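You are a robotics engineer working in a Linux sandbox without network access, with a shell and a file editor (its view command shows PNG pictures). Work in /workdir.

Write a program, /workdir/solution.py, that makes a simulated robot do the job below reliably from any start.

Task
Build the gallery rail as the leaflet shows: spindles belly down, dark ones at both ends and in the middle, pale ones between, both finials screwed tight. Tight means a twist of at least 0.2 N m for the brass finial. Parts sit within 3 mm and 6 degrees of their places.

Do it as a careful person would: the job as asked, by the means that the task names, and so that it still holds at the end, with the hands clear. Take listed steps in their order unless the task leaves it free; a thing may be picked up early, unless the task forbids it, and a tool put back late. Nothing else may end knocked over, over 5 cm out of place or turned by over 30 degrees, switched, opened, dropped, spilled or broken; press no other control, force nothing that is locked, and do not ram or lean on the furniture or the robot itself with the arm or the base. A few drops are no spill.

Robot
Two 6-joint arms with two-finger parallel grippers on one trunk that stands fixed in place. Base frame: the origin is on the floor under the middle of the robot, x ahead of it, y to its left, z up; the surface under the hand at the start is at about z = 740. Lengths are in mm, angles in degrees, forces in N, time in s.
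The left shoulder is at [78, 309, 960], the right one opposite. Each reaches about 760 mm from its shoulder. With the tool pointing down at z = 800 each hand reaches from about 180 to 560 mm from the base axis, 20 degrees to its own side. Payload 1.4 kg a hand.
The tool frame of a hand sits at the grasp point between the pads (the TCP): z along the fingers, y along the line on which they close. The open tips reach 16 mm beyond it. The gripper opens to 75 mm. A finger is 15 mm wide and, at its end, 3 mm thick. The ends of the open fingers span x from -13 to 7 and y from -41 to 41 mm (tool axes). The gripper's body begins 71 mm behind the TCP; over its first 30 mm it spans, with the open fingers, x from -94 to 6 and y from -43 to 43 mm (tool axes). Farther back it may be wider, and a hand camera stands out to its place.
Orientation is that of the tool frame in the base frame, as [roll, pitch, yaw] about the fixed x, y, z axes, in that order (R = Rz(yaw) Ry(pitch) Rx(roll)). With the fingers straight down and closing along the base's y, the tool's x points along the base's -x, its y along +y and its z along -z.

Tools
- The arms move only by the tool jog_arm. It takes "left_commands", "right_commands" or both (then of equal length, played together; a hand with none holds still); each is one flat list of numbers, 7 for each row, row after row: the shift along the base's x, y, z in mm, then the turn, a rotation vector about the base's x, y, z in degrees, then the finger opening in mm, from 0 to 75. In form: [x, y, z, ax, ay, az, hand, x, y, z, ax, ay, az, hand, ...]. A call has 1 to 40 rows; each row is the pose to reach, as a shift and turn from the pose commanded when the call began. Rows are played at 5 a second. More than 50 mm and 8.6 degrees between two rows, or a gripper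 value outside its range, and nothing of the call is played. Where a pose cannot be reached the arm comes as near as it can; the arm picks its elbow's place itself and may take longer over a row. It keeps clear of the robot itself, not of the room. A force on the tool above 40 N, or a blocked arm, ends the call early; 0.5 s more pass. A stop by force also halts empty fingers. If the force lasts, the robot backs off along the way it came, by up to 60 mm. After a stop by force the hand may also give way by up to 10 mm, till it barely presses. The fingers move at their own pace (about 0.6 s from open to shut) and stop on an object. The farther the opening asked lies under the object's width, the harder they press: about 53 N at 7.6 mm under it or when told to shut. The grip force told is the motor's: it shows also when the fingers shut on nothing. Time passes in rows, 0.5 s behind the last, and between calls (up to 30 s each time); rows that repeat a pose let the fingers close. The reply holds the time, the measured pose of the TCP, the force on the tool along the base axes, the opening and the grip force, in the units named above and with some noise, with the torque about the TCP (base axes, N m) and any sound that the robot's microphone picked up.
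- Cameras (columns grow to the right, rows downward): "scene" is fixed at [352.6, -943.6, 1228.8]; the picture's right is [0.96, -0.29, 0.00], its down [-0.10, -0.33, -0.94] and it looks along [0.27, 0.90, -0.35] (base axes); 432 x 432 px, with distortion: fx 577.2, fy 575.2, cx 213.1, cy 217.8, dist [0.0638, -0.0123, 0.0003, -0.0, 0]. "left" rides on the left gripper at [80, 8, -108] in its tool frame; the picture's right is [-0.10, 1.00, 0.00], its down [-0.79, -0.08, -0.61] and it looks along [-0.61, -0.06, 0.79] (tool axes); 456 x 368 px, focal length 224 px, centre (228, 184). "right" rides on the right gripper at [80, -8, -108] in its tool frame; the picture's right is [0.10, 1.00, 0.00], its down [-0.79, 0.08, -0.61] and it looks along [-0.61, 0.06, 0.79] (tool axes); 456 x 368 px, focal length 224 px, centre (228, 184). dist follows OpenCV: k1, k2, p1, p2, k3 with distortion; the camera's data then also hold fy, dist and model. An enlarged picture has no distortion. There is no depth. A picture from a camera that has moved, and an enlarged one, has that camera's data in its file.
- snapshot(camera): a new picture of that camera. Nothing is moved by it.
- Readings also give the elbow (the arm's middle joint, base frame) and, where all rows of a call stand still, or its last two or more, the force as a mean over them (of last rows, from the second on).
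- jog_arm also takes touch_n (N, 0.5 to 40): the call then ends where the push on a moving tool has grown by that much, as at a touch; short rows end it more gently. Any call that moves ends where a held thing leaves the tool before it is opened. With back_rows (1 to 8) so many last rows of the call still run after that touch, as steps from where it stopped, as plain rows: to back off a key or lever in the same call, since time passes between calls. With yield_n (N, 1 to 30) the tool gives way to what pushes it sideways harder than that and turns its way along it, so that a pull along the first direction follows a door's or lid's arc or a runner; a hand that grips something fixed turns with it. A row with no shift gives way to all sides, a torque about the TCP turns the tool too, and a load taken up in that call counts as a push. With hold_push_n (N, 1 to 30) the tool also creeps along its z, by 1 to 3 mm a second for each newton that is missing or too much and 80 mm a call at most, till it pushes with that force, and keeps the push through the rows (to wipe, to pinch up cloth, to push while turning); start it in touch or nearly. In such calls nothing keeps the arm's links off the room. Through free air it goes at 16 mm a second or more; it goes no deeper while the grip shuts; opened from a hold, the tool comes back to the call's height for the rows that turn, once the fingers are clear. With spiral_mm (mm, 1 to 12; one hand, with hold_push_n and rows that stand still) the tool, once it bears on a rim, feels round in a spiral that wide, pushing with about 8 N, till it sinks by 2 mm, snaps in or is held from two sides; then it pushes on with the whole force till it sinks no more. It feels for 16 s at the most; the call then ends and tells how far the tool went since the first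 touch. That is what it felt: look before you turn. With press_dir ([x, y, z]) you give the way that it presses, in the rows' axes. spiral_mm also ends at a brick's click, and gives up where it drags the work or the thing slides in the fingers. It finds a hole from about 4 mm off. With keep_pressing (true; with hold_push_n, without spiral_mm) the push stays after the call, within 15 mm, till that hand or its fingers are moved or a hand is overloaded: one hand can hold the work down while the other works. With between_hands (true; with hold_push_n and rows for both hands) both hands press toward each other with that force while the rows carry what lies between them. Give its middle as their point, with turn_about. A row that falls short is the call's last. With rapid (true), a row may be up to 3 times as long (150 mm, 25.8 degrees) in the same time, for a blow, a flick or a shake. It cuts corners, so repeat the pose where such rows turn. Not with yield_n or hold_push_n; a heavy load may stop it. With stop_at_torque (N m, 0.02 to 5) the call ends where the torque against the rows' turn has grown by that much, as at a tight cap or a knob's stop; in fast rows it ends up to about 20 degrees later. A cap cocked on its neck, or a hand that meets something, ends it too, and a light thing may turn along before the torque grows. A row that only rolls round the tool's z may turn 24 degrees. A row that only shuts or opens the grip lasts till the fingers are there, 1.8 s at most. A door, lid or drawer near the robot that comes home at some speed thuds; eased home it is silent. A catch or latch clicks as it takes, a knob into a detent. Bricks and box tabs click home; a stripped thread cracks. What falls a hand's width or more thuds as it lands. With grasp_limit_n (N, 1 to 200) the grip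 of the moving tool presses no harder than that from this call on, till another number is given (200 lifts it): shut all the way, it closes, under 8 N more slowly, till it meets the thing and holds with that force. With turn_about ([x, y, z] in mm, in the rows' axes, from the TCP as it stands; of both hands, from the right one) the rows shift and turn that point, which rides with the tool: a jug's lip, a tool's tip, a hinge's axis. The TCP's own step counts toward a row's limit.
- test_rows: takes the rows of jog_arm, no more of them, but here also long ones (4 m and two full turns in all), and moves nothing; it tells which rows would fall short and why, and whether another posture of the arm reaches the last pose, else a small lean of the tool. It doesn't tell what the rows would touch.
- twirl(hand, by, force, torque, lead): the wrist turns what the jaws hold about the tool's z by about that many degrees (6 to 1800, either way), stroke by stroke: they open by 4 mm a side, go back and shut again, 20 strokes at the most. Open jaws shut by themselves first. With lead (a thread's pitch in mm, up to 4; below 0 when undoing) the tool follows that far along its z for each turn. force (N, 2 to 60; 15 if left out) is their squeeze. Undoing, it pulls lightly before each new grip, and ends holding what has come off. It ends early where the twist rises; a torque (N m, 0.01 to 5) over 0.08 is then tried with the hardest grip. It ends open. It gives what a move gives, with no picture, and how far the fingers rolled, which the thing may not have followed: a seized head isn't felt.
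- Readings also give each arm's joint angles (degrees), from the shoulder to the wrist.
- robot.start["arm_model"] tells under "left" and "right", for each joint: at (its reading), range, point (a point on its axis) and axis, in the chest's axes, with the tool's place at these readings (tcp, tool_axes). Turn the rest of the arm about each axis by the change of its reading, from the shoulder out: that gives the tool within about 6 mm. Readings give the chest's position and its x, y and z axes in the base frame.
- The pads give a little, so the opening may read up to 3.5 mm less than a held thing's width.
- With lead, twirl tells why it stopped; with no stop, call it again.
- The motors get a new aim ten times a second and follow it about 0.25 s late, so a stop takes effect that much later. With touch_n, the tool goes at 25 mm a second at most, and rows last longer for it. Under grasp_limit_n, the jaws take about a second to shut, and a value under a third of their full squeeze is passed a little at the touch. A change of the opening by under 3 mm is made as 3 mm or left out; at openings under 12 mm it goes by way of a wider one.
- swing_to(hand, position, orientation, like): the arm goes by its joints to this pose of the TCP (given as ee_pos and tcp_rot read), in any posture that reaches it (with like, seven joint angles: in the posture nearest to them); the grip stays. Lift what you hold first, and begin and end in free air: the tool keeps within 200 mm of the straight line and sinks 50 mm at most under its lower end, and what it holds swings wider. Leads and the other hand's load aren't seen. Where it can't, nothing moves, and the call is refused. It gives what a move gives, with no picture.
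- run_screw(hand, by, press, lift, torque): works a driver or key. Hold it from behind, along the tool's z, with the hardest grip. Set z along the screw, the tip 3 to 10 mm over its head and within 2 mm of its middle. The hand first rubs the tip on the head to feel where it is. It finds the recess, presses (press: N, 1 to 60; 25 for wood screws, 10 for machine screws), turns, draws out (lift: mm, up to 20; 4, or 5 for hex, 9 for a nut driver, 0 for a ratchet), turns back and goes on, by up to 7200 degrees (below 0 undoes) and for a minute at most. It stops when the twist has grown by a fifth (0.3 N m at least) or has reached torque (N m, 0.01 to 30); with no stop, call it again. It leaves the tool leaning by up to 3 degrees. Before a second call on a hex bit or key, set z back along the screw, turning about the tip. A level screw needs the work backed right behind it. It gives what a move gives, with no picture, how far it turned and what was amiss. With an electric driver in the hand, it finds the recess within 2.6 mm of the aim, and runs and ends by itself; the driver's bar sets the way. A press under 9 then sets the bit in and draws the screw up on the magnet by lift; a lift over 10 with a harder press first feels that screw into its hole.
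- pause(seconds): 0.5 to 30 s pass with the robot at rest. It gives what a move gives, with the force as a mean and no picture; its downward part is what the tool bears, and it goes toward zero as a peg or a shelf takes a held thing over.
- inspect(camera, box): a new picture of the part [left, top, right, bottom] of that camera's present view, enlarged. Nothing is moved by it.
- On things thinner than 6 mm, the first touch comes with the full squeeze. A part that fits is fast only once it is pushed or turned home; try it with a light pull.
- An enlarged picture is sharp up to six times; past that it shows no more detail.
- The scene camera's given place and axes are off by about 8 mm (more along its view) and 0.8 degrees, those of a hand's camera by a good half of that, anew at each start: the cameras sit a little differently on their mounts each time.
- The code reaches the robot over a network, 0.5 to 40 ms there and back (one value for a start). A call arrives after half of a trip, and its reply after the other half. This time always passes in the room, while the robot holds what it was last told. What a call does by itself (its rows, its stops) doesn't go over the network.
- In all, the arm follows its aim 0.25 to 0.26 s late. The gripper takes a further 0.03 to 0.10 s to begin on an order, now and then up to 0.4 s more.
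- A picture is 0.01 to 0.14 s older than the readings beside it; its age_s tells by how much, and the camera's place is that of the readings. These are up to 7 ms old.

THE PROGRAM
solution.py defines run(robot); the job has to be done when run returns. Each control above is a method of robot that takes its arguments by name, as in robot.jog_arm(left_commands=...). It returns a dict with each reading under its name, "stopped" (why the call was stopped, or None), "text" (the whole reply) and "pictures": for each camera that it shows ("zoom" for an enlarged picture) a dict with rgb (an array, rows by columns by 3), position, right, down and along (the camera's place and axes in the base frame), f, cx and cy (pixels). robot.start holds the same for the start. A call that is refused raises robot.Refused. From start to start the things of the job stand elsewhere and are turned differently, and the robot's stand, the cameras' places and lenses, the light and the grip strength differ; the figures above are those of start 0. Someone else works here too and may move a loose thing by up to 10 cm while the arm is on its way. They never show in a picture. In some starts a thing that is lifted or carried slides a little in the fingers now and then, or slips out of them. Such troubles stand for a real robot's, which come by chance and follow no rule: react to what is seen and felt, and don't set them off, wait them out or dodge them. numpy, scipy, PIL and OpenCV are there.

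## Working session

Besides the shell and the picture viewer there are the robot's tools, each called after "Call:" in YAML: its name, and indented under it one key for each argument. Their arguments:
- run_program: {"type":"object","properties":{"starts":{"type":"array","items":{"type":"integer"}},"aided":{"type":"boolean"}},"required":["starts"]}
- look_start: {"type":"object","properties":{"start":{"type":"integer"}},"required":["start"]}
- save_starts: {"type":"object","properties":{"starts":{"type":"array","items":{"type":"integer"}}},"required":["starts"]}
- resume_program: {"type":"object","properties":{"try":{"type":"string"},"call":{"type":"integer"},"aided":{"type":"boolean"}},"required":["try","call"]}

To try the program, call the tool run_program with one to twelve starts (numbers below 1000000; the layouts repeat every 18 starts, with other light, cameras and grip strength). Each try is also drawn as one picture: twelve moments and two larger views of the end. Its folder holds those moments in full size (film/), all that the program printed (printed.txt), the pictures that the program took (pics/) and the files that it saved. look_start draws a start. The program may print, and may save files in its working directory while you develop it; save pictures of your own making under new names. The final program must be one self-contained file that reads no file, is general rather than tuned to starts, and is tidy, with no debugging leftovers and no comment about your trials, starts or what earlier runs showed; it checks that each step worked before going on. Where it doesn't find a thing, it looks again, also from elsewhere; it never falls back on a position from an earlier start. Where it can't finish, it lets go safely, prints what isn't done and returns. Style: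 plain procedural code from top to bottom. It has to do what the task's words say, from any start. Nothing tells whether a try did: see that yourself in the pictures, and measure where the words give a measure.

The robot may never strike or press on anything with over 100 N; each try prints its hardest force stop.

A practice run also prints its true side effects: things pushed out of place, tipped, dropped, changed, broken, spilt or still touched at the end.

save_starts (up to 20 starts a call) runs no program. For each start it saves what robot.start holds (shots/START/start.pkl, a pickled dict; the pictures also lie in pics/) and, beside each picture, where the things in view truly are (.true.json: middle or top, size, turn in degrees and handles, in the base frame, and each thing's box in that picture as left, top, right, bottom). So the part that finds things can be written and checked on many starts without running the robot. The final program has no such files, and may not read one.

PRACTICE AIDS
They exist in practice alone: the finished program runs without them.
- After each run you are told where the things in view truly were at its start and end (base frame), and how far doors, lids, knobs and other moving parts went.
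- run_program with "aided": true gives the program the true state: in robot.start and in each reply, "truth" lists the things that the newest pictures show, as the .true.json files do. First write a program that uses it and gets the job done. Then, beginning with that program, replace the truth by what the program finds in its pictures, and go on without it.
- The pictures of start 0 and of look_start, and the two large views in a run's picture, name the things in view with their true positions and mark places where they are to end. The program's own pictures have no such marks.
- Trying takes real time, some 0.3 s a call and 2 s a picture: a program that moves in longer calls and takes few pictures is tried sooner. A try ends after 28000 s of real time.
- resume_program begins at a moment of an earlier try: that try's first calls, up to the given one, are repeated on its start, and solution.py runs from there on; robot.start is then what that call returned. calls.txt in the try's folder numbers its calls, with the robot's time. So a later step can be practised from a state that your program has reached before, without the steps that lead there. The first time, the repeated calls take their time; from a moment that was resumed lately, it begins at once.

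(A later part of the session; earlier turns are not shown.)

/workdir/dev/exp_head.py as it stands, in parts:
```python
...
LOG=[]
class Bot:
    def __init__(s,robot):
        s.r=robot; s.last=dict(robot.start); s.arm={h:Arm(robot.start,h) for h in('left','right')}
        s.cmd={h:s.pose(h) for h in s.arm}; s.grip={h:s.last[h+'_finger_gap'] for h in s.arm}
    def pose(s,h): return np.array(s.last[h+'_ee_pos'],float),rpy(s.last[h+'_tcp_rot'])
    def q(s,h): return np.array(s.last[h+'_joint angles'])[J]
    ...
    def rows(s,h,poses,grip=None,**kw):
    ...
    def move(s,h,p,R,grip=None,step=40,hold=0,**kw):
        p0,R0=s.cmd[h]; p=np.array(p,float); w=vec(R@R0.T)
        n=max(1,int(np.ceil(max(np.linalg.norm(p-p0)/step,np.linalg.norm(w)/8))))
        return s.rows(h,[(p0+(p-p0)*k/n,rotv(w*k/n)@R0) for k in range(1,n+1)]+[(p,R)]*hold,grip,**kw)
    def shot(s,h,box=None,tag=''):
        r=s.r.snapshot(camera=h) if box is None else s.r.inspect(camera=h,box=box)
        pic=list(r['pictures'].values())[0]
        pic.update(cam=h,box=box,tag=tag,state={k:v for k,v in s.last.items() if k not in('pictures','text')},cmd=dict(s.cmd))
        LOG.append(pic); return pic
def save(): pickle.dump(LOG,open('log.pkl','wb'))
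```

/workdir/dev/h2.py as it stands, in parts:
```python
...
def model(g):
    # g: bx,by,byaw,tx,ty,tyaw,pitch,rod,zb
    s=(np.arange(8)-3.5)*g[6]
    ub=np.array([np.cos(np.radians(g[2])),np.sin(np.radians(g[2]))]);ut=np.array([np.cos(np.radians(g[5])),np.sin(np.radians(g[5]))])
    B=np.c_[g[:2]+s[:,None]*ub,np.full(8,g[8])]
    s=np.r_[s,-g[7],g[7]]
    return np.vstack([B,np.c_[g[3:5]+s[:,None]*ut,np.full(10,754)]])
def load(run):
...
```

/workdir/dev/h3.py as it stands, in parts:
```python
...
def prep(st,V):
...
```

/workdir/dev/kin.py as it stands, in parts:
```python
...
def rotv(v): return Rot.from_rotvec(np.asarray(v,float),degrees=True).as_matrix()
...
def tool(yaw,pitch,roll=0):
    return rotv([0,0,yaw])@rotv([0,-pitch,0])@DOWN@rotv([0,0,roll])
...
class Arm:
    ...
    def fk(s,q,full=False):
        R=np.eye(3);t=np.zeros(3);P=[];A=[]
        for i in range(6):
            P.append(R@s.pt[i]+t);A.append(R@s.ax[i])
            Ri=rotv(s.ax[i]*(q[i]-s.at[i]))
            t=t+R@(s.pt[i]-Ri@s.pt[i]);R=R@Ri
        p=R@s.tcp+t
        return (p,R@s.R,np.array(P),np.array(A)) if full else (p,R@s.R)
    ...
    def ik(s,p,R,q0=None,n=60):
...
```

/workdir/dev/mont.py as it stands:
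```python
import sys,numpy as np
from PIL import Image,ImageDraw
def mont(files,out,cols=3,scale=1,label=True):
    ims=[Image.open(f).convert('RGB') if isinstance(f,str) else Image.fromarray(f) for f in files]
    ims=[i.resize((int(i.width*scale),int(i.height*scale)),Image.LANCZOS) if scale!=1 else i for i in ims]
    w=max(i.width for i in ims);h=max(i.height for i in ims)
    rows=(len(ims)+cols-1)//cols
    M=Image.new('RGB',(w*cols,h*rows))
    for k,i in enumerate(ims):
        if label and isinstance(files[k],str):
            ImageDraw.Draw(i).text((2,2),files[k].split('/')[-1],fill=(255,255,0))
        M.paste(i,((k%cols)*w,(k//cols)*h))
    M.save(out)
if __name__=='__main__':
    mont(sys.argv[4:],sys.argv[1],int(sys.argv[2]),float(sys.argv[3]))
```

```bash
cd /workdir; cat > dev/h4.py <<'E'
from h3 import *
def basis(v,use):
    """list of (name, sigma, omega(deg), point, shift)"""
    B=[];z=np.zeros(3)
    for i in range(6): B.append((f'o{i}',3,v['A'][i],v['P'][i],z))
    for i in range(3): B.append((f'cr{i}',.6,v['C'][:,i],v['c'],z))
    for i in range(3): B.append((f'ct{i}',4,z,z,v['C'][:,i]))
    if 'B' in use:
        for i in range(3): B.append((f'Bt{i}',15,z,z,np.eye(3)[i]))
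    if 'T' in use:
        for i in range(2): B.append((f'Br{i}',1,np.eye(3)[i],v['P'][0],z))
    if 'g' in use:
        for i in (1,2,3,4): B.append((f'g{i}',.5,v['A'][i]*v['tau'][i],v['P'][i],z))
    if 'l' in use:
        for i in range(6): B.append((f'l{i}',.2,v['A'][i]*np.tanh(v['lag'][i]/.1),v['P'][i],z))
    if 'b' in use:
        for i in (2,4,5): B.append((f'b{i}',.3,v['A'][i]*np.tanh(v['tau'][i]/.03),v['P'][i],z))
    if 's' in use:
        for i in range(6): B.append((f's{i}',1,v['A'][i]*np.radians(v['q']-[0,30,70,40,90,0])[i],v['P'][i],z))
    if 'k' in use:
        for i in (1,2,3,4):
            d=v['P'][i+1]-v['P'][i]; B.append((f'k{i}',3,z,z,d/np.linalg.norm(d)))
        B.append(('k0',5,z,z,np.cross(v['A'][1],[0,0,1])));B.append(('kl',5,z,z,v['A'][1]))
    if 'r' in use:
        for i in range(6): B.append((f'r{i}',1,v['A'][i],v['p'],z))
    return B
def apply(v,B,x):
    C=v['C'];c=v['c']
    order=sorted(range(len(B)),key=lambda k: -9 if B[k][0][0] in 'cr' else (9 if B[k][0][0] in 'Bk' else -int(B[k][0][1])))
    for k in order:
        _,_,w,P,t=B[k]
        Ri=cv2.Rodrigues(np.radians(w*x[k]))[0]; C=Ri@C; c=P+Ri@(c-P)+t*x[k]
    return C,c
def fit(V,g,use,verbose=True):
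    Bs=[basis(v,use) for v in V]; n=len(Bs[0]); sg=np.array([b[1] for b in Bs[0]])
    S=np.r_[sg,sg,[.3,.3,.3,.3,.3,.3]]; x=np.zeros(2*n+6)
    for it in range(9):
        X=model(g+np.r_[x[2*n:],0,0,0]); dX=np.array([(model(g+np.r_[x[2*n:]+np.eye(6)[k]*1e-3,0,0,0])-X)*1e3 for k in range(6)])
        H=np.diag(1/S**2); b=-x/S**2; allr=[]
        for v,B in zip(V,Bs):
            k=n*(v['h']=='right'); C,c=apply(v,B,x[k:k+n]); P=X[v['j']]
            Y=(P-c)@C; r=(v['m']-Y[:,:2]/Y[:,2:])*224
            dY=np.zeros((len(x),len(P),3))
            for i,(_,_,w,Q,t) in enumerate(B): dY[k+i]=-(np.cross(np.radians(w),P-Q)+t)@C
            dY[2*n:]=dX[:,v['j']]@C
            Jm=((dY[...,:2]-dY[...,2:]*Y[:,:2]/Y[:,2:])/Y[:,2:]*224).reshape(len(x),-1).T
            w=1/(.3**2+(r.ravel()*(.7 if it>2 else .1))**2)/3
            H+=Jm.T@(Jm*w[:,None]); b+=Jm.T@(w*r.ravel()); allr.append(r); v['res']=r
        x+=np.linalg.solve(H,b)
    r=np.vstack(allr); print(use,'median px %.3f 90%% %.3f'%(np.median(abs(r)),np.percentile(abs(r),90)),x[2*n:])
    if verbose:
        for k in(0,n): print('    ',' '.join(f'{B[i][0]}={x[k+i]:.2f}' for i in range(n)))
    return x,Bs
if __name__=='__main__':
  for run in sys.argv[2:]:
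    st,g,V=pickle.load(open(run+'/match.pkl','rb')); prep(st,V)
    V=[v for v in V if len(v['j'])>=.7*len(v['rays'])]
    print(run)
    for use in sys.argv[1].split(','): fit(V,g,use,'v' in use)
E
time python3 dev/h4.py o,Bv,Bg,Bl,Bglv,Bglb,Bgls,BglT,Bglk,Bglr,glr,glk,BglbskTv runs/005_start4 runs/005_start7 runs/005_start22
```

```text
runs/005_start4
o median px 0.718 90% 2.290 [-0.61  0.41  0.28 -2.59 -0.35  0.3 ]
Bv median px 0.300 90% 0.774 [ 0.21  0.07 -0.11 -0.22 -0.08 -0.03]
     o0=-0.57 o1=1.31 o2=0.59 o3=2.47 o4=-2.84 o5=-1.75 cr0=-0.70 cr1=-0.03 cr2=0.15 ct0=-1.12 ct1=6.76 ct2=-2.87 Bt0=19.42 Bt1=4.62 Bt2=7.05
     o0=-0.91 o1=0.39 o2=0.26 o3=2.66 o4=-0.81 o5=1.80 cr0=0.01 cr1=0.03 cr2=0.03 ct0=0.50 ct1=0.43 ct2=-1.10 Bt0=13.26 Bt1=3.92 Bt2=-1.94
Bg median px 0.229 90% 0.708 [ 0.09  0.03 -0.04 -0.1  -0.03  0.02]
Bl median px 0.200 90% 0.596 [ 0.23  0.05 -0.07 -0.25 -0.06 -0.04]
Bglv median px 0.166 90% 0.505 [ 0.15  0.01 -0.   -0.16 -0.01  0.01]
     o0=-0.53 o1=-0.27 o2=1.10 o3=2.36 o4=-2.95 o5=-1.70 cr0=-0.72 cr1=0.06 cr2=0.25 ct0=-1.85 ct1=6.48 ct2=-0.69 Bt0=20.18 Bt1=5.07 Bt2=3.23 g1=0.07 g2=0.01 g3=0.33 g4=0.91 l0=-0.09 l1=-0.03 l2=-0.01 l3=-0.02 l4=-0.02 l5=-0.05
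     o0=-0.84 o1=-0.26 o2=0.12 o3=2.35 o4=-0.84 o5=1.84 cr0=0.07 cr1=-0.04 cr2=0.03 ct0=0.90 ct1=-0.72 ct2=0.58 Bt0=13.98 Bt1=3.24 Bt2=-0.04 g1=0.04 g2=0.09 g3=0.33 g4=0.60 l0=-0.12 l1=-0.02 l2=-0.00 l3=0.01 l4=0.00 l5=0.02
Bglb median px 0.169 90% 0.491 [ 0.12  0.01  0.   -0.14 -0.01  0.01]
Bgls median px 0.152 90% 0.486 [ 0.15  0.02 -0.01 -0.16 -0.02  0.01]
BglT median px 0.126 90% 0.453 [ 0.14 -0.03 -0.   -0.16  0.03  0.08]
Bglk median px 0.154 90% 0.478 [ 0.13 -0.01  0.02 -0.14  0.01  0.03]
Bglr median px 0.160 90% 0.460 [ 0.11  0.01 -0.02 -0.12 -0.02  0.02]
glr median px 0.467 90% 1.876 [-0.59  0.77  0.54 -1.97 -0.73  0.57]
glk median px 0.437 90% 1.755 [-0.49  0.67  0.53 -2.1  -0.73  0.61]
BglbskTv median px 0.125 90% 0.368 [ 0.13 -0.02 -0.02 -0.14  0.02  0.08]
     o0=-0.61 o1=1.02 o2=-0.48 o3=2.78 o4=-2.89 o5=-1.71 cr0=-0.70 cr1=-0.06 cr2=0.16 ct0=-0.83 ct1=5.61 ct2=1.50 Bt0=17.05 Bt1=5.33 Bt2=1.92 Br0=-0.21 Br1=-0.78 g1=0.02 g2=0.16 g3=0.37 g4=0.17 l0=-0.09 l1=-0.04 l2=-0.01 l3=-0.01 l4=-0.00 l5=-0.03 b2=-0.00 b4=0.09 b5=0.00 s0=-0.02 s1=0.49 s2=0.21 s3=-0.04 s4=-0.57 s5=0.09 k1=-0.11 k2=0.08 k3=-0.30 k4=-0.05 k0=0.53 kl=-0.51
     o0=-0.65 o1=-1.83 o2=0.82 o3=2.68 o4=-0.81 o5=1.84 cr0=0.08 cr1=-0.04 cr2=-0.00 ct0=1.17 ct1=-0.64 ct2=0.31 Bt0=14.22 Bt1=1.40 Bt2=-0.37 Br0=0.08 Br1=0.44 g1=0.17 g2=-0.06 g3=0.31 g4=0.50 l0=-0.11 l1=-0.02 l2=-0.00 l3=-0.01 l4=0.02 l5=0.01 b2=0.01 b4=0.03 b5=0.00 s0=-0.25 s1=-0.94 s2=-0.08 s3=-0.09 s4=-0.10 s5=-0.14 k1=1.46 k2=0.82 k3=-1.24 k4=2.39 k0=2.09 kl=0.43
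runs/005_start7
o median px 0.587 90% 2.143 [ 0.92  0.19  0.17  1.67 -0.36  0.17]
Bv median px 0.348 90% 0.993 [ 0.   -0.02  0.1   0.01  0.02 -0.07]
     o0=-0.43 o1=1.58 o2=-1.44 o3=-3.85 o4=-1.79 o5=-0.34 cr0=-0.04 cr1=0.22 cr2=0.40 ct0=-3.11 ct1=-2.26 ct2=-7.32 Bt0=-17.29 Bt1=3.58 Bt2=5.11
     o0=-0.15 o1=0.79 o2=-0.07 o3=-2.64 o4=0.69 o5=0.56 cr0=0.29 cr1=-0.33 cr2=-0.27 ct0=1.47 ct1=5.25 ct2=-0.40 Bt0=-8.41 Bt1=1.39 Bt2=3.60
Bg median px 0.249 90% 0.982 [-0.06  0.01  0.03  0.07 -0.01 -0.08]
Bl median px 0.230 90% 0.764 [ 0.06  0.02  0.05 -0.05 -0.03 -0.13]
Bglv median px 0.180 90% 0.712 [ 0.02  0.    0.06 -0.01 -0.01 -0.08]
     o0=-0.18 o1=-0.02 o2=-0.60 o3=-4.01 o4=-1.66 o5=-0.32 cr0=-0.03 cr1=0.20 cr2=0.26 ct0=-1.81 ct1=-0.92 ct2=-5.60 Bt0=-15.53 Bt1=3.29 Bt2=0.59 g1=0.06 g2=0.01 g3=0.20 g4=0.66 l0=-0.13 l1=-0.01 l2=0.00 l3=0.01 l4=-0.04 l5=-0.04
     o0=-0.09 o1=-0.82 o2=0.90 o3=-2.95 o4=0.64 o5=0.62 cr0=0.34 cr1=-0.27 cr2=-0.25 ct0=0.77 ct1=4.27 ct2=2.37 Bt0=-7.20 Bt1=1.35 Bt2=2.77 g1=0.07 g2=-0.02 g3=0.39 g4=0.91 l0=-0.05 l1=-0.00 l2=0.01 l3=0.01 l4=0.01 l5=0.03
Bglb median px 0.171 90% 0.632 [ 0.02  0.01  0.04 -0.01 -0.02 -0.09]
Bgls median px 0.179 90% 0.628 [ 0.02  0.    0.05 -0.01 -0.01 -0.07]
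BglT median px 0.163 90% 0.729 [ 0.18  0.01  0.03 -0.17 -0.02 -0.07]
Bglk median px 0.170 90% 0.651 [ 0.08  0.    0.04 -0.07 -0.01 -0.05]
Bglr median px 0.180 90% 0.653 [ 0.03  0.02  0.02 -0.02 -0.02 -0.09]
glr median px 0.291 90% 1.288 [ 0.79  0.07  0.17  1.1  -0.31  0.11]
glk median px 0.280 90% 1.252 [ 0.78 -0.01  0.13  1.07 -0.24  0.09]
BglbskTv median px 0.143 90% 0.569 [ 0.16  0.03 -0.01 -0.15 -0.04 -0.08]
     o0=-0.11 o1=0.47 o2=-2.63 o3=-3.51 o4=-1.64 o5=-0.38 cr0=-0.11 cr1=0.13 cr2=0.20 ct0=-1.48 ct1=-2.80 ct2=-3.50 Bt0=-19.41 Bt1=5.17 Bt2=1.38 Br0=0.14 Br1=-0.21 g1=0.08 g2=0.12 g3=0.54 g4=0.04 l0=-0.10 l1=-0.01 l2=-0.01 l3=-0.00 l4=-0.01 l5=-0.04 b2=-0.03 b4=0.12 b5=0.00 s0=-0.39 s1=0.28 s2=0.53 s3=0.42 s4=-0.50 s5=0.05 k1=0.70 k2=2.23 k3=0.12 k4=0.52 k0=-1.30 kl=-1.63
     o0=-0.03 o1=0.63 o2=-0.57 o3=-2.72 o4=0.63 o5=0.58 cr0=0.29 cr1=-0.25 cr2=-0.17 ct0=0.47 ct1=2.79 ct2=3.76 Bt0=-10.43 Bt1=0.19 Bt2=3.68 Br0=0.04 Br1=-0.28 g1=0.03 g2=0.06 g3=0.29 g4=0.12 l0=-0.05 l1=0.00 l2=0.01 l3=0.01 l4=0.01 l5=-0.01 b2=-0.01 b4=-0.06 b5=0.00 s0=-0.27 s1=-0.13 s2=-0.05 s3=-0.12 s4=-0.90 s5=0.08 k1=1.25 k2=1.32 k3=-1.02 k4=0.31 k0=-2.08 kl=0.55
runs/005_start22
o median px 0.762 90% 2.295 [-0.62  0.51  0.16 -2.6  -0.37  0.27]
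Bv median px 0.264 90% 0.806 [ 0.21  0.07 -0.09 -0.22 -0.07 -0.05]
     o0=-0.60 o1=1.42 o2=0.59 o3=2.45 o4=-2.94 o5=-1.30 cr0=-0.30 cr1=-0.16 cr2=0.02 ct0=-0.15 ct1=-1.43 ct2=5.68 Bt0=18.26 Bt1=3.94 Bt2=5.74
     o0=-0.88 o1=0.47 o2=0.34 o3=2.57 o4=-0.78 o5=1.64 cr0=-0.20 cr1=0.16 cr2=-0.01 ct0=2.06 ct1=0.61 ct2=3.70 Bt0=13.39 Bt1=3.75 Bt2=-1.43
Bg median px 0.217 90% 0.723 [ 0.08  0.02 -0.03 -0.1  -0.02  0.02]
Bl median px 0.230 90% 0.705 [ 0.18  0.06 -0.09 -0.19 -0.06 -0.03]
Bglv median px 0.201 90% 0.668 [ 0.09  0.01 -0.01 -0.1  -0.01  0.02]
     o0=-0.60 o1=-0.63 o2=1.24 o3=2.50 o4=-2.97 o5=-1.33 cr0=-0.23 cr1=-0.06 cr2=0.01 ct0=-0.52 ct1=-1.04 ct2=7.25 Bt0=19.64 Bt1=2.85 Bt2=0.77 g1=0.08 g2=0.03 g3=0.07 g4=0.67 l0=-0.03 l1=-0.01 l2=-0.01 l3=-0.01 l4=0.01 l5=-0.06
     o0=-0.88 o1=-0.15 o2=0.41 o3=2.73 o4=-0.85 o5=1.56 cr0=-0.03 cr1=0.24 cr2=0.10 ct0=1.59 ct1=1.00 ct2=5.57 Bt0=13.63 Bt1=3.28 Bt2=-2.91 g1=0.03 g2=-0.02 g3=0.31 g4=0.56 l0=-0.03 l1=-0.03 l2=-0.03 l3=-0.03 l4=0.04 l5=0.02
Bglb median px 0.175 90% 0.620 [ 0.07  0.01 -0.02 -0.09 -0.01  0.03]
Bgls median px 0.180 90% 0.619 [ 0.09 -0.01  0.   -0.1   0.    0.04]
BglT median px 0.176 90% 0.629 [ 0.12 -0.02 -0.01 -0.14  0.02  0.08]
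Bglk median px 0.182 90% 0.587 [ 0.11 -0.01  0.02 -0.12  0.01  0.04]
Bglr median px 0.190 90% 0.622 [ 0.1   0.01 -0.01 -0.11 -0.01  0.03]
glr median px 0.500 90% 1.973 [-0.57  0.53  0.35 -2.   -0.56  0.45]
glk median px 0.515 90% 1.815 [-0.46  0.52  0.26 -2.06 -0.48  0.43]
BglbskTv median px 0.150 90% 0.505 [ 0.1  -0.02 -0.01 -0.12  0.02  0.08]
     o0=-0.53 o1=1.99 o2=-0.20 o3=2.16 o4=-2.79 o5=-1.45 cr0=-0.18 cr1=-0.16 cr2=-0.16 ct0=0.33 ct1=-0.64 ct2=8.53 Bt0=15.60 Bt1=5.67 Bt2=3.70 Br0=-0.32 Br1=-0.77 g1=-0.02 g2=0.13 g3=0.39 g4=0.11 l0=-0.04 l1=-0.02 l2=-0.03 l3=-0.01 l4=0.02 l5=-0.01 b2=-0.00 b4=0.10 b5=-0.00 s0=-0.26 s1=0.12 s2=-0.10 s3=-0.07 s4=-0.39 s5=0.00 k1=0.68 k2=0.05 k3=1.57 k4=1.54 k0=-1.20 kl=-2.47
     o0=-0.73 o1=-0.65 o2=-0.15 o3=3.06 o4=-0.93 o5=1.66 cr0=-0.03 cr1=0.18 cr2=-0.00 ct0=2.39 ct1=1.01 ct2=5.29 Bt0=15.49 Bt1=2.56 Bt2=-3.04 Br0=-0.10 Br1=0.55 g1=0.10 g2=-0.12 g3=0.53 g4=0.40 l0=-0.01 l1=-0.03 l2=-0.02 l3=-0.04 l4=0.05 l5=0.00 b2=-0.00 b4=0.08 b5=-0.00 s0=-0.12 s1=-0.27 s2=0.34 s3=0.32 s4=0.02 s5=-0.05 k1=0.82 k2=-0.17 k3=-0.89 k4=1.40 k0=-2.00 kl=-0.62
real	0m19.435s
user	0m19.122s
sys	0m0.136s
```

```bash
cd /workdir
cat > dev/e2.py <<'E'
def run(robot):
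    b=Bot(robot); LOG.append(dict(robot.start)); D=[]
    h='left'; a=b.arm[h]
    p=np.array([440,100,930.]);R=tool(-20,25)
    b.move(h,p,R,hold=2)
    q0,_=a.ik(p,R)
    def go(q,hold=0):
        b.rows(h,[a.fk(q)]*(1+hold)); pic=b.shot(h); LOG.pop()
        D.append(dict(qc=q.copy(),pose=b.pose(h),c=pic['position'],C=np.array([pic['right'],pic['down'],pic['along']]).T,q=b.q(h),f=b.last[h+'_force']))
    for j in range(6):
        for d in list(np.arange(0,1.5,.1))+list(np.arange(1.5,-.8,-.1))+[0]:
            go(q0+np.eye(6)[j]*d)
    for k in range(4):
        go(q0+1.5*(-1)**k)
        for i in range(5): go(q0+1.5*(-1)**k,hold=5)
    pickle.dump((dict(robot.start),D),open('fr.pkl','wb'))
    T=robot.start['truth']; sc=robot.start['pictures']['scene']
    b.move(h,np.array([300,420,1000.]),tool(0,0))
    for t in T:
        if t['centre'][1]<0 and t['name'] not in('spindle block','top rail','bottom rail'):
            v=np.array(t['centre'])-sc['position']; u=sc['cx']+sc['f']*v@sc['right']/(v@sc['along']); w=sc['cy']+sc['f']*v@sc['down']/(v@sc['along'])
            try: b.shot('scene',[int(u-42),int(w-42),int(u+42),int(w+42)],tag=t)
            except Exception as e: print(e)
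    h='right'
    for t in T:
        if t['centre'][1]<-100 and t['name'] in('end post','brass finial','pale spindle'):
          for yaw,pitch,dist,dz in ((0,30,60,110),(25,50,70,75)):
            R=tool(yaw,pitch); c=np.array(t['centre']); p=c-rotv([0,0,yaw])@[dist,0,0]; p[2]=max(c[2]+dz,875)
            b.move(h,p,R,hold=2); pic=b.shot(h,tag=t)
            v=c-pic['position']; u=pic['cx']+pic['f']*v@pic['right']/(v@pic['along']); w=pic['cy']+pic['f']*v@pic['down']/(v@pic['along'])
            try: b.shot(h,[int(u-60),int(w-55),int(u+60),int(w+55)],tag=t)
            except Exception as e: print(e)
    save()
E
cat dev/kin.py dev/exp_head.py dev/e2.py > solution.py
```

```text
(no output)
```

Call:
run_program:
  starts: [8]
  aided: true

```text
start 8: the program crashed; ended at 0 s after 1 calls; force stops 0; side effects: none; picture: runs/006_start8/film.png
truly, at the start (base frame, mm): bottom rail middle [546.0, 29.0, 798.0], turned -85.0 degrees; top rail middle [432.0, -1.0, 747.0], turned -95.0 degrees; end post middle [533.0, 372.0, 775.0], turned 49.0 degrees; end post middle [673.0, -270.0, 775.0], turned 128.0 degrees; dark spindle middle [464.0, 310.0, 797.0], turned -90.0 degrees; pale spindle middle [508.0, 310.0, 797.0], turned -90.0 degrees; pale spindle middle [535.0, -337.0, 797.0], turned -89.0 degrees; dark spindle middle [491.0, -337.0, 797.0], turned -89.0 degrees; dark spindle middle [552.0, 310.0, 797.0], turned -90.0 degrees; pale spindle middle [447.0, -338.0, 797.0], turned -89.0 degrees; pale spindle middle [596.0, 310.0, 797.0], turned -90.0 degrees; dark spindle middle [579.0, -336.0, 797.0], turned -89.0 degrees; brass finial middle [466.0, 404.0, 753.0], turned 62.0 degrees; brass finial middle [506.0, -417.0, 753.0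], turned -61.0 degrees; spindle block middle [530.0, 310.0, 751.0], turned -90.0 degrees; spindle block middle [513.0, -337.0, 751.0], turned -89.0 degrees
truly, at the end (base frame, mm): bottom rail middle [546.0, 29.0, 798.0], turned -85.0 degrees; top rail middle [432.0, -1.0, 747.0], turned -95.0 degrees; end post middle [533.0, 372.0, 775.0], turned 49.0 degrees; end post middle [673.0, -270.0, 775.0], turned 128.0 degrees; dark spindle middle [464.0, 310.0, 797.0], turned -90.0 degrees; pale spindle middle [508.0, 310.0, 797.0], turned -90.0 degrees; pale spindle middle [535.0, -337.0, 797.0], turned -89.0 degrees; dark spindle middle [491.0, -337.0, 797.0], turned -89.0 degrees; dark spindle middle [552.0, 310.0, 797.0], turned -90.0 degrees; pale spindle middle [447.0, -338.0, 797.0], turned -89.0 degrees; pale spindle middle [596.0, 310.0, 797.0], turned -90.0 degrees; dark spindle middle [579.0, -336.0, 797.0], turned -89.0 degrees; brass finial middle [466.0, 404.0, 753.0], turned 62.0 degrees; brass finial middle [506.0, -417.0, 753.0], turned -61.0 degrees; spindle block middle [530.0, 310.0, 751.0], turned -90.0 degrees; spindle block middle [513.0, -337.0, 751.0], turned -89.0 degrees
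Traceback (most recent call last):
  File "solution.py", line 74, in run
    b.move(h,p,R,hold=2)
    ~~~~~~^^^^^^^^^^^^^^
  File "solution.py", line 63, in move
    return s.rows(h,[(p0+(p-p0)*k/n,rotv(w*k/n)@R0) for k in range(1,n+1)]+[(p,R)]*hold,grip,**kw)
           ~~~~~~^^^^^^^^^^^^^^^^^^^^^^^^^^^^^^^^^^^^^^^^^^^^^^^^^^^^^^^^^^^^^^^^^^^^^^^^^^^^^^^^^
  File "solution.py", line 56, in rows
    r=s.take(s.r.jog_arm(**{h+'_commands':[float(x) for x in rows]},**kw))
             ~~~~~~~~~~~^^^^^^^^^^^^^^^^^^^^^^^^^^^^^^^^^^^^^^^^^^^^^^^^^
Refused: 75.1 is not a number from 0 to 75
```

```bash
cd /workdir; sed -i "s/s.grip={h:s.last\[h+'_finger_gap'\] for h in s.arm}/s.grip={h:75 for h in s.arm}/" dev/exp_head.py; cat dev/kin.py dev/exp_head.py dev/e2.py > solution.py
```

```text
(no output)
```

Call:
run_program:
  starts: [8]
  aided: true

```text
start 8: the program crashed; ended at 195 s after 482 calls; force stops 0; side effects: none; picture: runs/007_start8/film.png
truly, at the start (base frame, mm): bottom rail middle [546.0, 29.0, 798.0], turned -85.0 degrees; top rail middle [432.0, -1.0, 747.0], turned -95.0 degrees; end post middle [533.0, 372.0, 775.0], turned 49.0 degrees; end post middle [673.0, -270.0, 775.0], turned 128.0 degrees; dark spindle middle [464.0, 310.0, 797.0], turned -90.0 degrees; pale spindle middle [508.0, 310.0, 797.0], turned -90.0 degrees; pale spindle middle [535.0, -337.0, 797.0], turned -89.0 degrees; dark spindle middle [491.0, -337.0, 797.0], turned -89.0 degrees; dark spindle middle [552.0, 310.0, 797.0], turned -90.0 degrees; pale spindle middle [447.0, -338.0, 797.0], turned -89.0 degrees; pale spindle middle [596.0, 310.0, 797.0], turned -90.0 degrees; dark spindle middle [579.0, -336.0, 797.0], turned -89.0 degrees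; brass finial middle [466.0, 404.0, 753.0], turned 62.0 degrees; brass finial middle [506.0, -417.0, 753.0], turned -61.0 degrees; spindle block middle [530.0, 310.0, 751.0], turned -90.0 degrees; spindle block middle [513.0, -337.0, 751.0], turned -89.0 degrees
truly, at the end (base frame, mm): bottom rail middle [546.0, 29.0, 798.0], turned -85.0 degrees; top rail middle [432.0, -1.0, 747.0], turned -95.0 degrees; end post middle [533.0, 372.0, 775.0], turned 49.0 degrees; end post middle [673.0, -270.0, 775.0], turned 128.0 degrees; dark spindle middle [464.0, 310.0, 797.0], turned -90.0 degrees; pale spindle middle [508.0, 310.0, 797.0], turned -90.0 degrees; pale spindle middle [535.0, -337.0, 797.0], turned -89.0 degrees; dark spindle middle [491.0, -337.0, 797.0], turned -89.0 degrees; dark spindle middle [552.0, 310.0, 797.0], turned -90.0 degrees; pale spindle middle [447.0, -338.0, 797.0], turned -89.0 degrees; pale spindle middle [596.0, 310.0, 797.0], turned -90.0 degrees; dark spindle middle [579.0, -336.0, 797.0], turned -89.0 degrees; brass finial middle [466.0, 404.0, 753.0], turned 62.0 degrees; brass finial middle [506.0, -417.0, 753.0], turned -61.0 degrees; spindle block middle [530.0, 310.0, 751.0], turned -90.0 degrees; leaflet middle [777.0, 10.0, 873.0], turned -94.0 degrees
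Traceback (most recent call last):
  File "solution.py", line 83, in run
    go(q0+1.5*(-1)**k)
    ~~^^^^^^^^^^^^^^^^
  File "solution.py", line 77, in go
    b.rows(h,[a.fk(q)]*(1+hold)); pic=b.shot(h); LOG.pop()
    ~~~~~~^^^^^^^^^^^^^^^^^^^^^^
  File "solution.py", line 56, in rows
    r=s.take(s.r.jog_arm(**{h+'_commands':[float(x) for x in rows]},**kw))
             ~~~~~~~~~~~^^^^^^^^^^^^^^^^^^^^^^^^^^^^^^^^^^^^^^^^^^^^^^^^^
Refused: row 1 steps farther than a row can; nothing moved
```

```bash
cd /workdir; sed -i 's/b.rows(h,\[a.fk(q)\]\*(1+hold))/b.move(h,*a.fk(q),hold=hold)/' dev/e2.py; cat dev/kin.py dev/exp_head.py dev/e2.py > solution.py
```

```text
(no output)
```

Call:
run_program:
  starts: [8]
  aided: true

```text
start 8: the program ran to its end; ended at 243 s after 548 calls; force stops 0; side effects: none; picture: runs/008_start8/film.png
truly, at the start (base frame, mm): bottom rail middle [546.0, 29.0, 798.0], turned -85.0 degrees; top rail middle [432.0, -1.0, 747.0], turned -95.0 degrees; end post middle [533.0, 372.0, 775.0], turned 49.0 degrees; end post middle [673.0, -270.0, 775.0], turned 128.0 degrees; dark spindle middle [464.0, 310.0, 797.0], turned -90.0 degrees; pale spindle middle [508.0, 310.0, 797.0], turned -90.0 degrees; pale spindle middle [535.0, -337.0, 797.0], turned -89.0 degrees; dark spindle middle [491.0, -337.0, 797.0], turned -89.0 degrees; dark spindle middle [552.0, 310.0, 797.0], turned -90.0 degrees; pale spindle middle [447.0, -338.0, 797.0], turned -89.0 degrees; pale spindle middle [596.0, 310.0, 797.0], turned -90.0 degrees; dark spindle middle [579.0, -336.0, 797.0], turned -89.0 degrees; brass finial middle [466.0, 404.0, 753.0], turned 62.0 degrees; brass finial middle [506.0, -417.0, 753.0], turned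 -61.0 degrees; spindle block middle [530.0, 310.0, 751.0], turned -90.0 degrees; spindle block middle [513.0, -337.0, 751.0], turned -89.0 degrees
truly, at the end (base frame, mm): bottom rail middle [546.0, 29.0, 798.0], turned -85.0 degrees; top rail middle [432.0, -1.0, 747.0], turned -95.0 degrees; end post middle [533.0, 372.0, 775.0], turned 49.0 degrees; end post middle [673.0, -270.0, 775.0], turned 128.0 degrees; dark spindle middle [464.0, 310.0, 797.0], turned -90.0 degrees; pale spindle middle [508.0, 310.0, 797.0], turned -90.0 degrees; pale spindle middle [535.0, -337.0, 797.0], turned -89.0 degrees; dark spindle middle [491.0, -337.0, 797.0], turned -89.0 degrees; dark spindle middle [552.0, 310.0, 797.0], turned -90.0 degrees; pale spindle middle [447.0, -338.0, 797.0], turned -89.0 degrees; pale spindle middle [596.0, 310.0, 797.0], turned -90.0 degrees; dark spindle middle [579.0, -336.0, 797.0], turned -89.0 degrees; brass finial middle [466.0, 404.0, 753.0], turned 62.0 degrees; brass finial middle [506.0, -417.0, 753.0], turned -61.0 degrees; spindle block middle [513.0, -337.0, 751.0], turned -89.0 degrees; spindle block middle [530.0, 310.0, 751.0], turned -90.0 degrees
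-4 is not a number from 0 to 368
```

```bash
cd /workdir; cat > dev/f1.py <<'E'
from h1 import *
st,D=pickle.load(open('runs/008_start8/fr.pkl','rb'))
a=Arm(st,'left')
M=np.mean([d['pose'][1].T@d['C'] for d in D],axis=0); M=Rot.from_matrix(M).as_matrix()
m=np.mean([d['pose'][1].T@(d['c']-d['pose'][0]) for d in D],axis=0); print(m)
Q=[]
for d in D:
    R=Rot.from_matrix(d['C']).as_matrix()@M.T; p=(d['c']-R@m+d['pose'][0])/2
    Q.append(a.ik(p,R,d['q'])[0])
Q=np.array(Q);C=np.array([d['qc'] for d in D]);q0=C[0]
n=39
for j in range(6):
    s=slice(j*n,j*n+n)
    print(j,' '.join('%.2f'%x for x in Q[s,j]-q0[j]))
print(' ',' '.join('%.2f'%x for x in C[:n,0]-q0[0]))
print((Q-C)[6*n:6*n+12])
E
python3 dev/f1.py; ls runs/008_start8/pics/*_zoom.png | head -6 | xargs python3 dev/mont.py out/a.png 3 1.2;  ls runs/008_start8/pics/*_zoom.png | tail -n +7 | xargs python3 dev/mont.py out/b.png 4 0.85
```

```text
[  79.12    8.02 -107.83]
0 0.01 0.00 0.04 0.14 0.32 0.28 0.41 0.54 0.61 0.72 0.89 0.98 1.11 1.16 1.24 1.39 1.31 1.21 1.24 1.14 1.06 0.97 0.98 0.85 0.74 0.61 0.48 0.38 0.31 0.25 0.09 0.01 -0.12 -0.27 -0.35 -0.49 -0.47 -0.62 -0.31
1 -0.16 -0.15 -0.17 -0.15 -0.17 0.09 0.08 0.09 0.10 0.48 0.48 0.72 0.68 0.68 0.94 1.08 1.07 1.05 1.08 1.12 1.14 1.15 0.96 0.97 0.97 0.93 0.89 0.87 0.76 0.81 0.12 0.13 0.11 0.11 0.07 -0.00 -0.55 -0.53 -0.47
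2 0.21 0.21 0.29 0.28 0.68 0.66 0.68 0.73 0.77 0.95 1.24 1.26 1.26 1.42 1.41 1.55 1.52 1.19 1.18 0.76 0.73 0.73 1.05 1.00 0.99 0.75 0.53 0.53 0.52 0.44 0.45 -0.11 -0.29 0.31 0.18 0.19 0.01 -0.15 0.15
3 -0.19 -0.20 -0.21 -0.18 -0.18 -0.17 0.60 0.57 0.54 0.53 0.53 0.55 0.55 0.96 0.97 0.97 0.97 0.97 1.00 1.00 0.66 0.64 0.64 0.64 0.37 0.35 0.39 0.39 0.05 0.08 0.07 -0.16 -0.14 -0.35 -0.33 -0.32 -0.66 -0.69 -0.27
4 -0.16 -0.16 -0.17 0.22 0.18 0.19 0.18 0.18 0.44 0.43 0.40 0.42 0.59 0.57 0.98 0.97 0.98 0.98 0.99 0.93 0.94 0.94 0.93 0.94 0.59 0.62 0.63 0.31 0.24 0.25 0.24 0.08 0.02 0.03 0.02 -0.12 -0.11 -0.11 -0.07
5 -0.02 -0.02 -0.02 0.01 0.34 0.34 0.34 0.34 0.80 0.81 0.81 0.87 1.19 1.16 1.16 1.16 1.16 1.16 1.16 1.16 1.17 1.17 0.78 0.78 0.78 0.78 0.45 0.46 0.46 0.16 0.17 0.17 -0.14 -0.14 -0.14 -0.43 -0.46 -0.46 -0.12
  0.00 0.10 0.20 0.30 0.40 0.50 0.60 0.70 0.80 0.90 1.00 1.10 1.20 1.30 1.40 1.50 1.40 1.30 1.20 1.10 1.00 0.90 0.80 0.70 0.60 0.50 0.40 0.30 0.20 0.10 0.00 -0.10 -0.20 -0.30 -0.40 -0.50 -0.60 -0.70 0.00
[[-0.11 -0.39 -0.04 -0.11 -0.33 -0.21]
 [-0.11 -0.36 -0.04 -0.09 -0.37 -0.22]
 [-0.11 -0.36 -0.03 -0.09 -0.36 -0.21]
 [-0.1  -0.36 -0.02 -0.09 -0.36 -0.21]
 [-0.1  -0.36 -0.02 -0.09 -0.36 -0.21]
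 [-0.09 -0.35 -0.01 -0.08 -0.35 -0.2 ]
 [ 0.28  0.18  0.54  0.02  0.21  0.08]
 [ 0.11  0.19  0.45 -0.07  0.12  0.07]
 [ 0.1   0.18  0.45 -0.06  0.12  0.07]
 [ 0.1   0.17  0.45 -0.07  0.12  0.07]
 [ 0.1   0.17  0.45 -0.07  0.12  0.07]
 [ 0.1   0.16  0.46 -0.08  0.12  0.07]]
```

View /workdir/out/a.png

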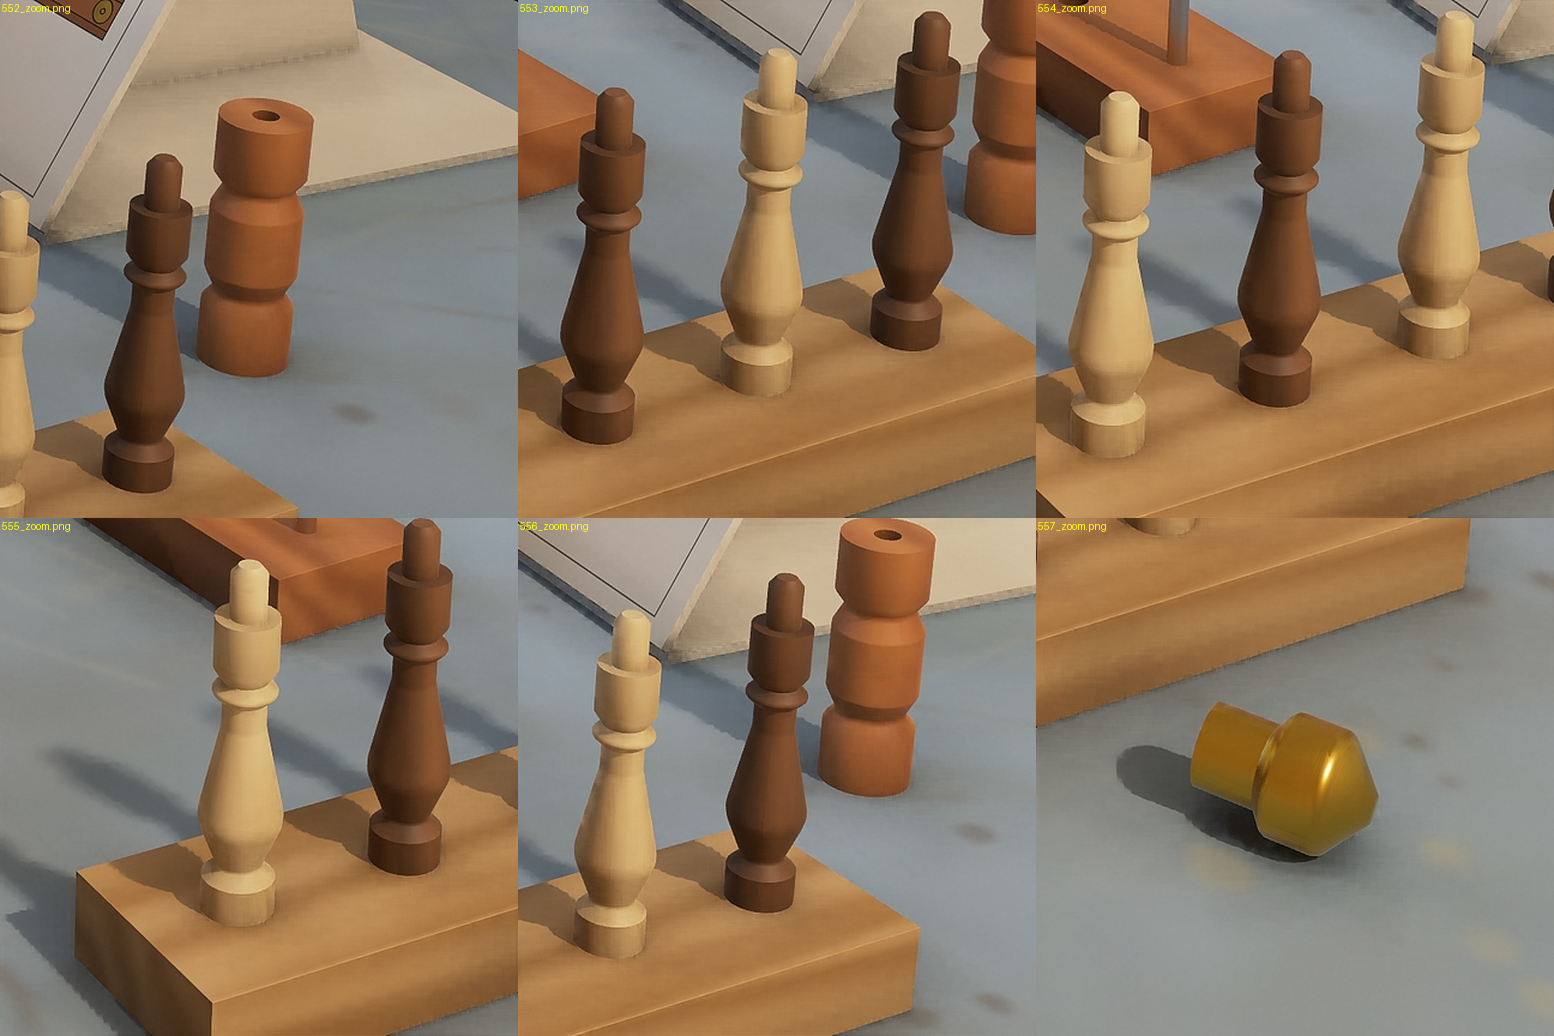

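View /workdir/out/b.png

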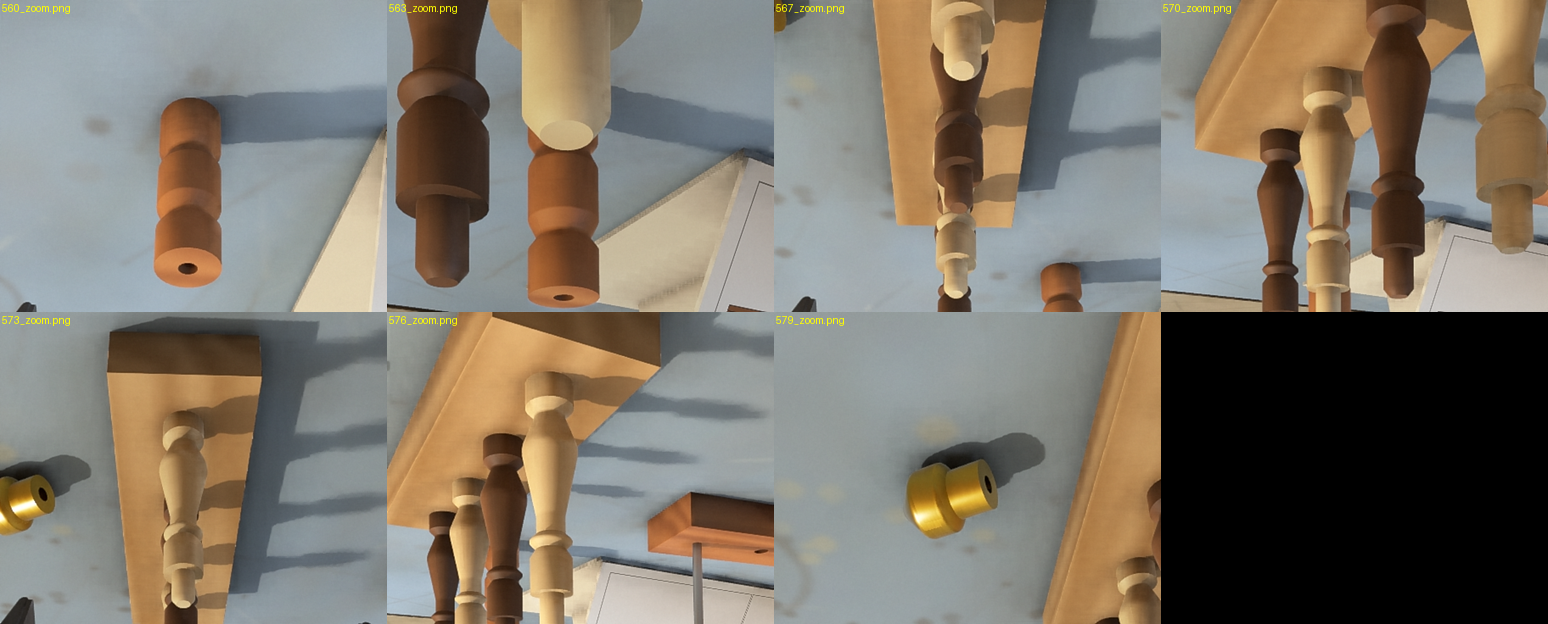

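```bash
cd /workdir
cat > dev/e3.py <<'E'
def run(robot):
    b=Bot(robot); rng=np.random.default_rng(0); out=open('out.txt','w')
    h='left'; a=b.arm[h]
    for p0,R in ((np.array([440,100,900.]),tool(-20,25)),(np.array([440,200,900.]),tool(-10,0))):
      b.move(h,p0,R,hold=2)
      for style in ('z15_1','z15_3','z10_5','j1.2_1','j1.2_3','j1.2_6','dith','dith2','dithr'):
        E=[]
        for k in range(10):
            p=p0+rng.uniform(-2,2,3); q,_=a.ik(p,R); sg=np.array([1,-1,1,1,1,1.])
            if style[0]=='z':
                d,n=map(int,style[1:].split('_')); P=[(p+[0,0,d],R)]*3+[(p+[0,0,d*(1-i/n)],R) for i in range(1,n+1)]
            elif style[0]=='j':
                n=int(style[-1]); P=[a.fk(q+sg*1.2)]*3+[a.fk(q+sg*1.2*(1-i/n)) for i in range(1,n+1)]
            elif style=='dith':
                P=[a.fk(q+sg*A*(-1)**i) for i,A in enumerate(np.linspace(1.3,0,14))]
            elif style=='dith2':
                P=[a.fk(q+sg*A*(-1)**(i//2)) for i,A in enumerate(np.linspace(1.,0,20))]
            elif style=='dithr':
                P=[a.fk(q+sg*A*(-1)**i) for i,A in enumerate(np.linspace(1.3,0,30))]
            b.rows(h,P+[(p,R)]*2)
            pp,RR=b.pose(h)
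            E.append(np.r_[pp+RR@R.T@[0,0,-75]-p-[0,0,-75],b.q(h)-q])
        print(style,np.round(np.mean(E,0),2),np.round(np.std(E,0),2),file=out,flush=True)
E
cat dev/kin.py dev/exp_head.py dev/e3.py > solution.py; sed -i '1a np.set_printoptions(linewidth=200,suppress=True)' solution.py
```

```text
(no output)
```

Call:
run_program:
  starts: [8]

```text
start 8: the program ran to its end; ended at 579 s after 182 calls; force stops 0; side effects: none; picture: runs/009_start8/film.png
truly, at the start (base frame, mm): bottom rail middle [546.0, 29.0, 798.0], turned -85.0 degrees; top rail middle [432.0, -1.0, 747.0], turned -95.0 degrees; end post middle [533.0, 372.0, 775.0], turned 49.0 degrees; end post middle [673.0, -270.0, 775.0], turned 128.0 degrees; dark spindle middle [464.0, 310.0, 797.0], turned -90.0 degrees; pale spindle middle [508.0, 310.0, 797.0], turned -90.0 degrees; pale spindle middle [535.0, -337.0, 797.0], turned -89.0 degrees; dark spindle middle [491.0, -337.0, 797.0], turned -89.0 degrees; dark spindle middle [552.0, 310.0, 797.0], turned -90.0 degrees; pale spindle middle [447.0, -338.0, 797.0], turned -89.0 degrees; pale spindle middle [596.0, 310.0, 797.0], turned -90.0 degrees; dark spindle middle [579.0, -336.0, 797.0], turned -89.0 degrees; brass finial middle [466.0, 404.0, 753.0], turned 62.0 degrees; brass finial middle [506.0, -417.0, 753.0], turned -61.0 degrees; spindle block middle [530.0, 310.0, 751.0], turned -90.0 degrees; spindle block middle [513.0, -337.0, 751.0], turned -89.0 degrees
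truly, at the end (base frame, mm): bottom rail middle [546.0, 29.0, 798.0], turned -85.0 degrees; top rail middle [432.0, -1.0, 747.0], turned -95.0 degrees; end post middle [533.0, 372.0, 775.0], turned 49.0 degrees; end post middle [673.0, -270.0, 775.0], turned 128.0 degrees; dark spindle middle [464.0, 310.0, 797.0], turned -90.0 degrees; pale spindle middle [508.0, 310.0, 797.0], turned -90.0 degrees; pale spindle middle [535.0, -337.0, 797.0], turned -89.0 degrees; dark spindle middle [491.0, -337.0, 797.0], turned -89.0 degrees; dark spindle middle [552.0, 310.0, 797.0], turned -90.0 degrees; pale spindle middle [447.0, -338.0, 797.0], turned -89.0 degrees; pale spindle middle [596.0, 310.0, 797.0], turned -90.0 degrees; dark spindle middle [579.0, -336.0, 797.0], turned -89.0 degrees; brass finial middle [466.0, 404.0, 753.0], turned 62.0 degrees; brass finial middle [506.0, -417.0, 753.0], turned -61.0 degrees; spindle block middle [530.0, 310.0, 751.0], turned -90.0 degrees; spindle block middle [513.0, -337.0, 751.0], turned -89.0 degrees
```

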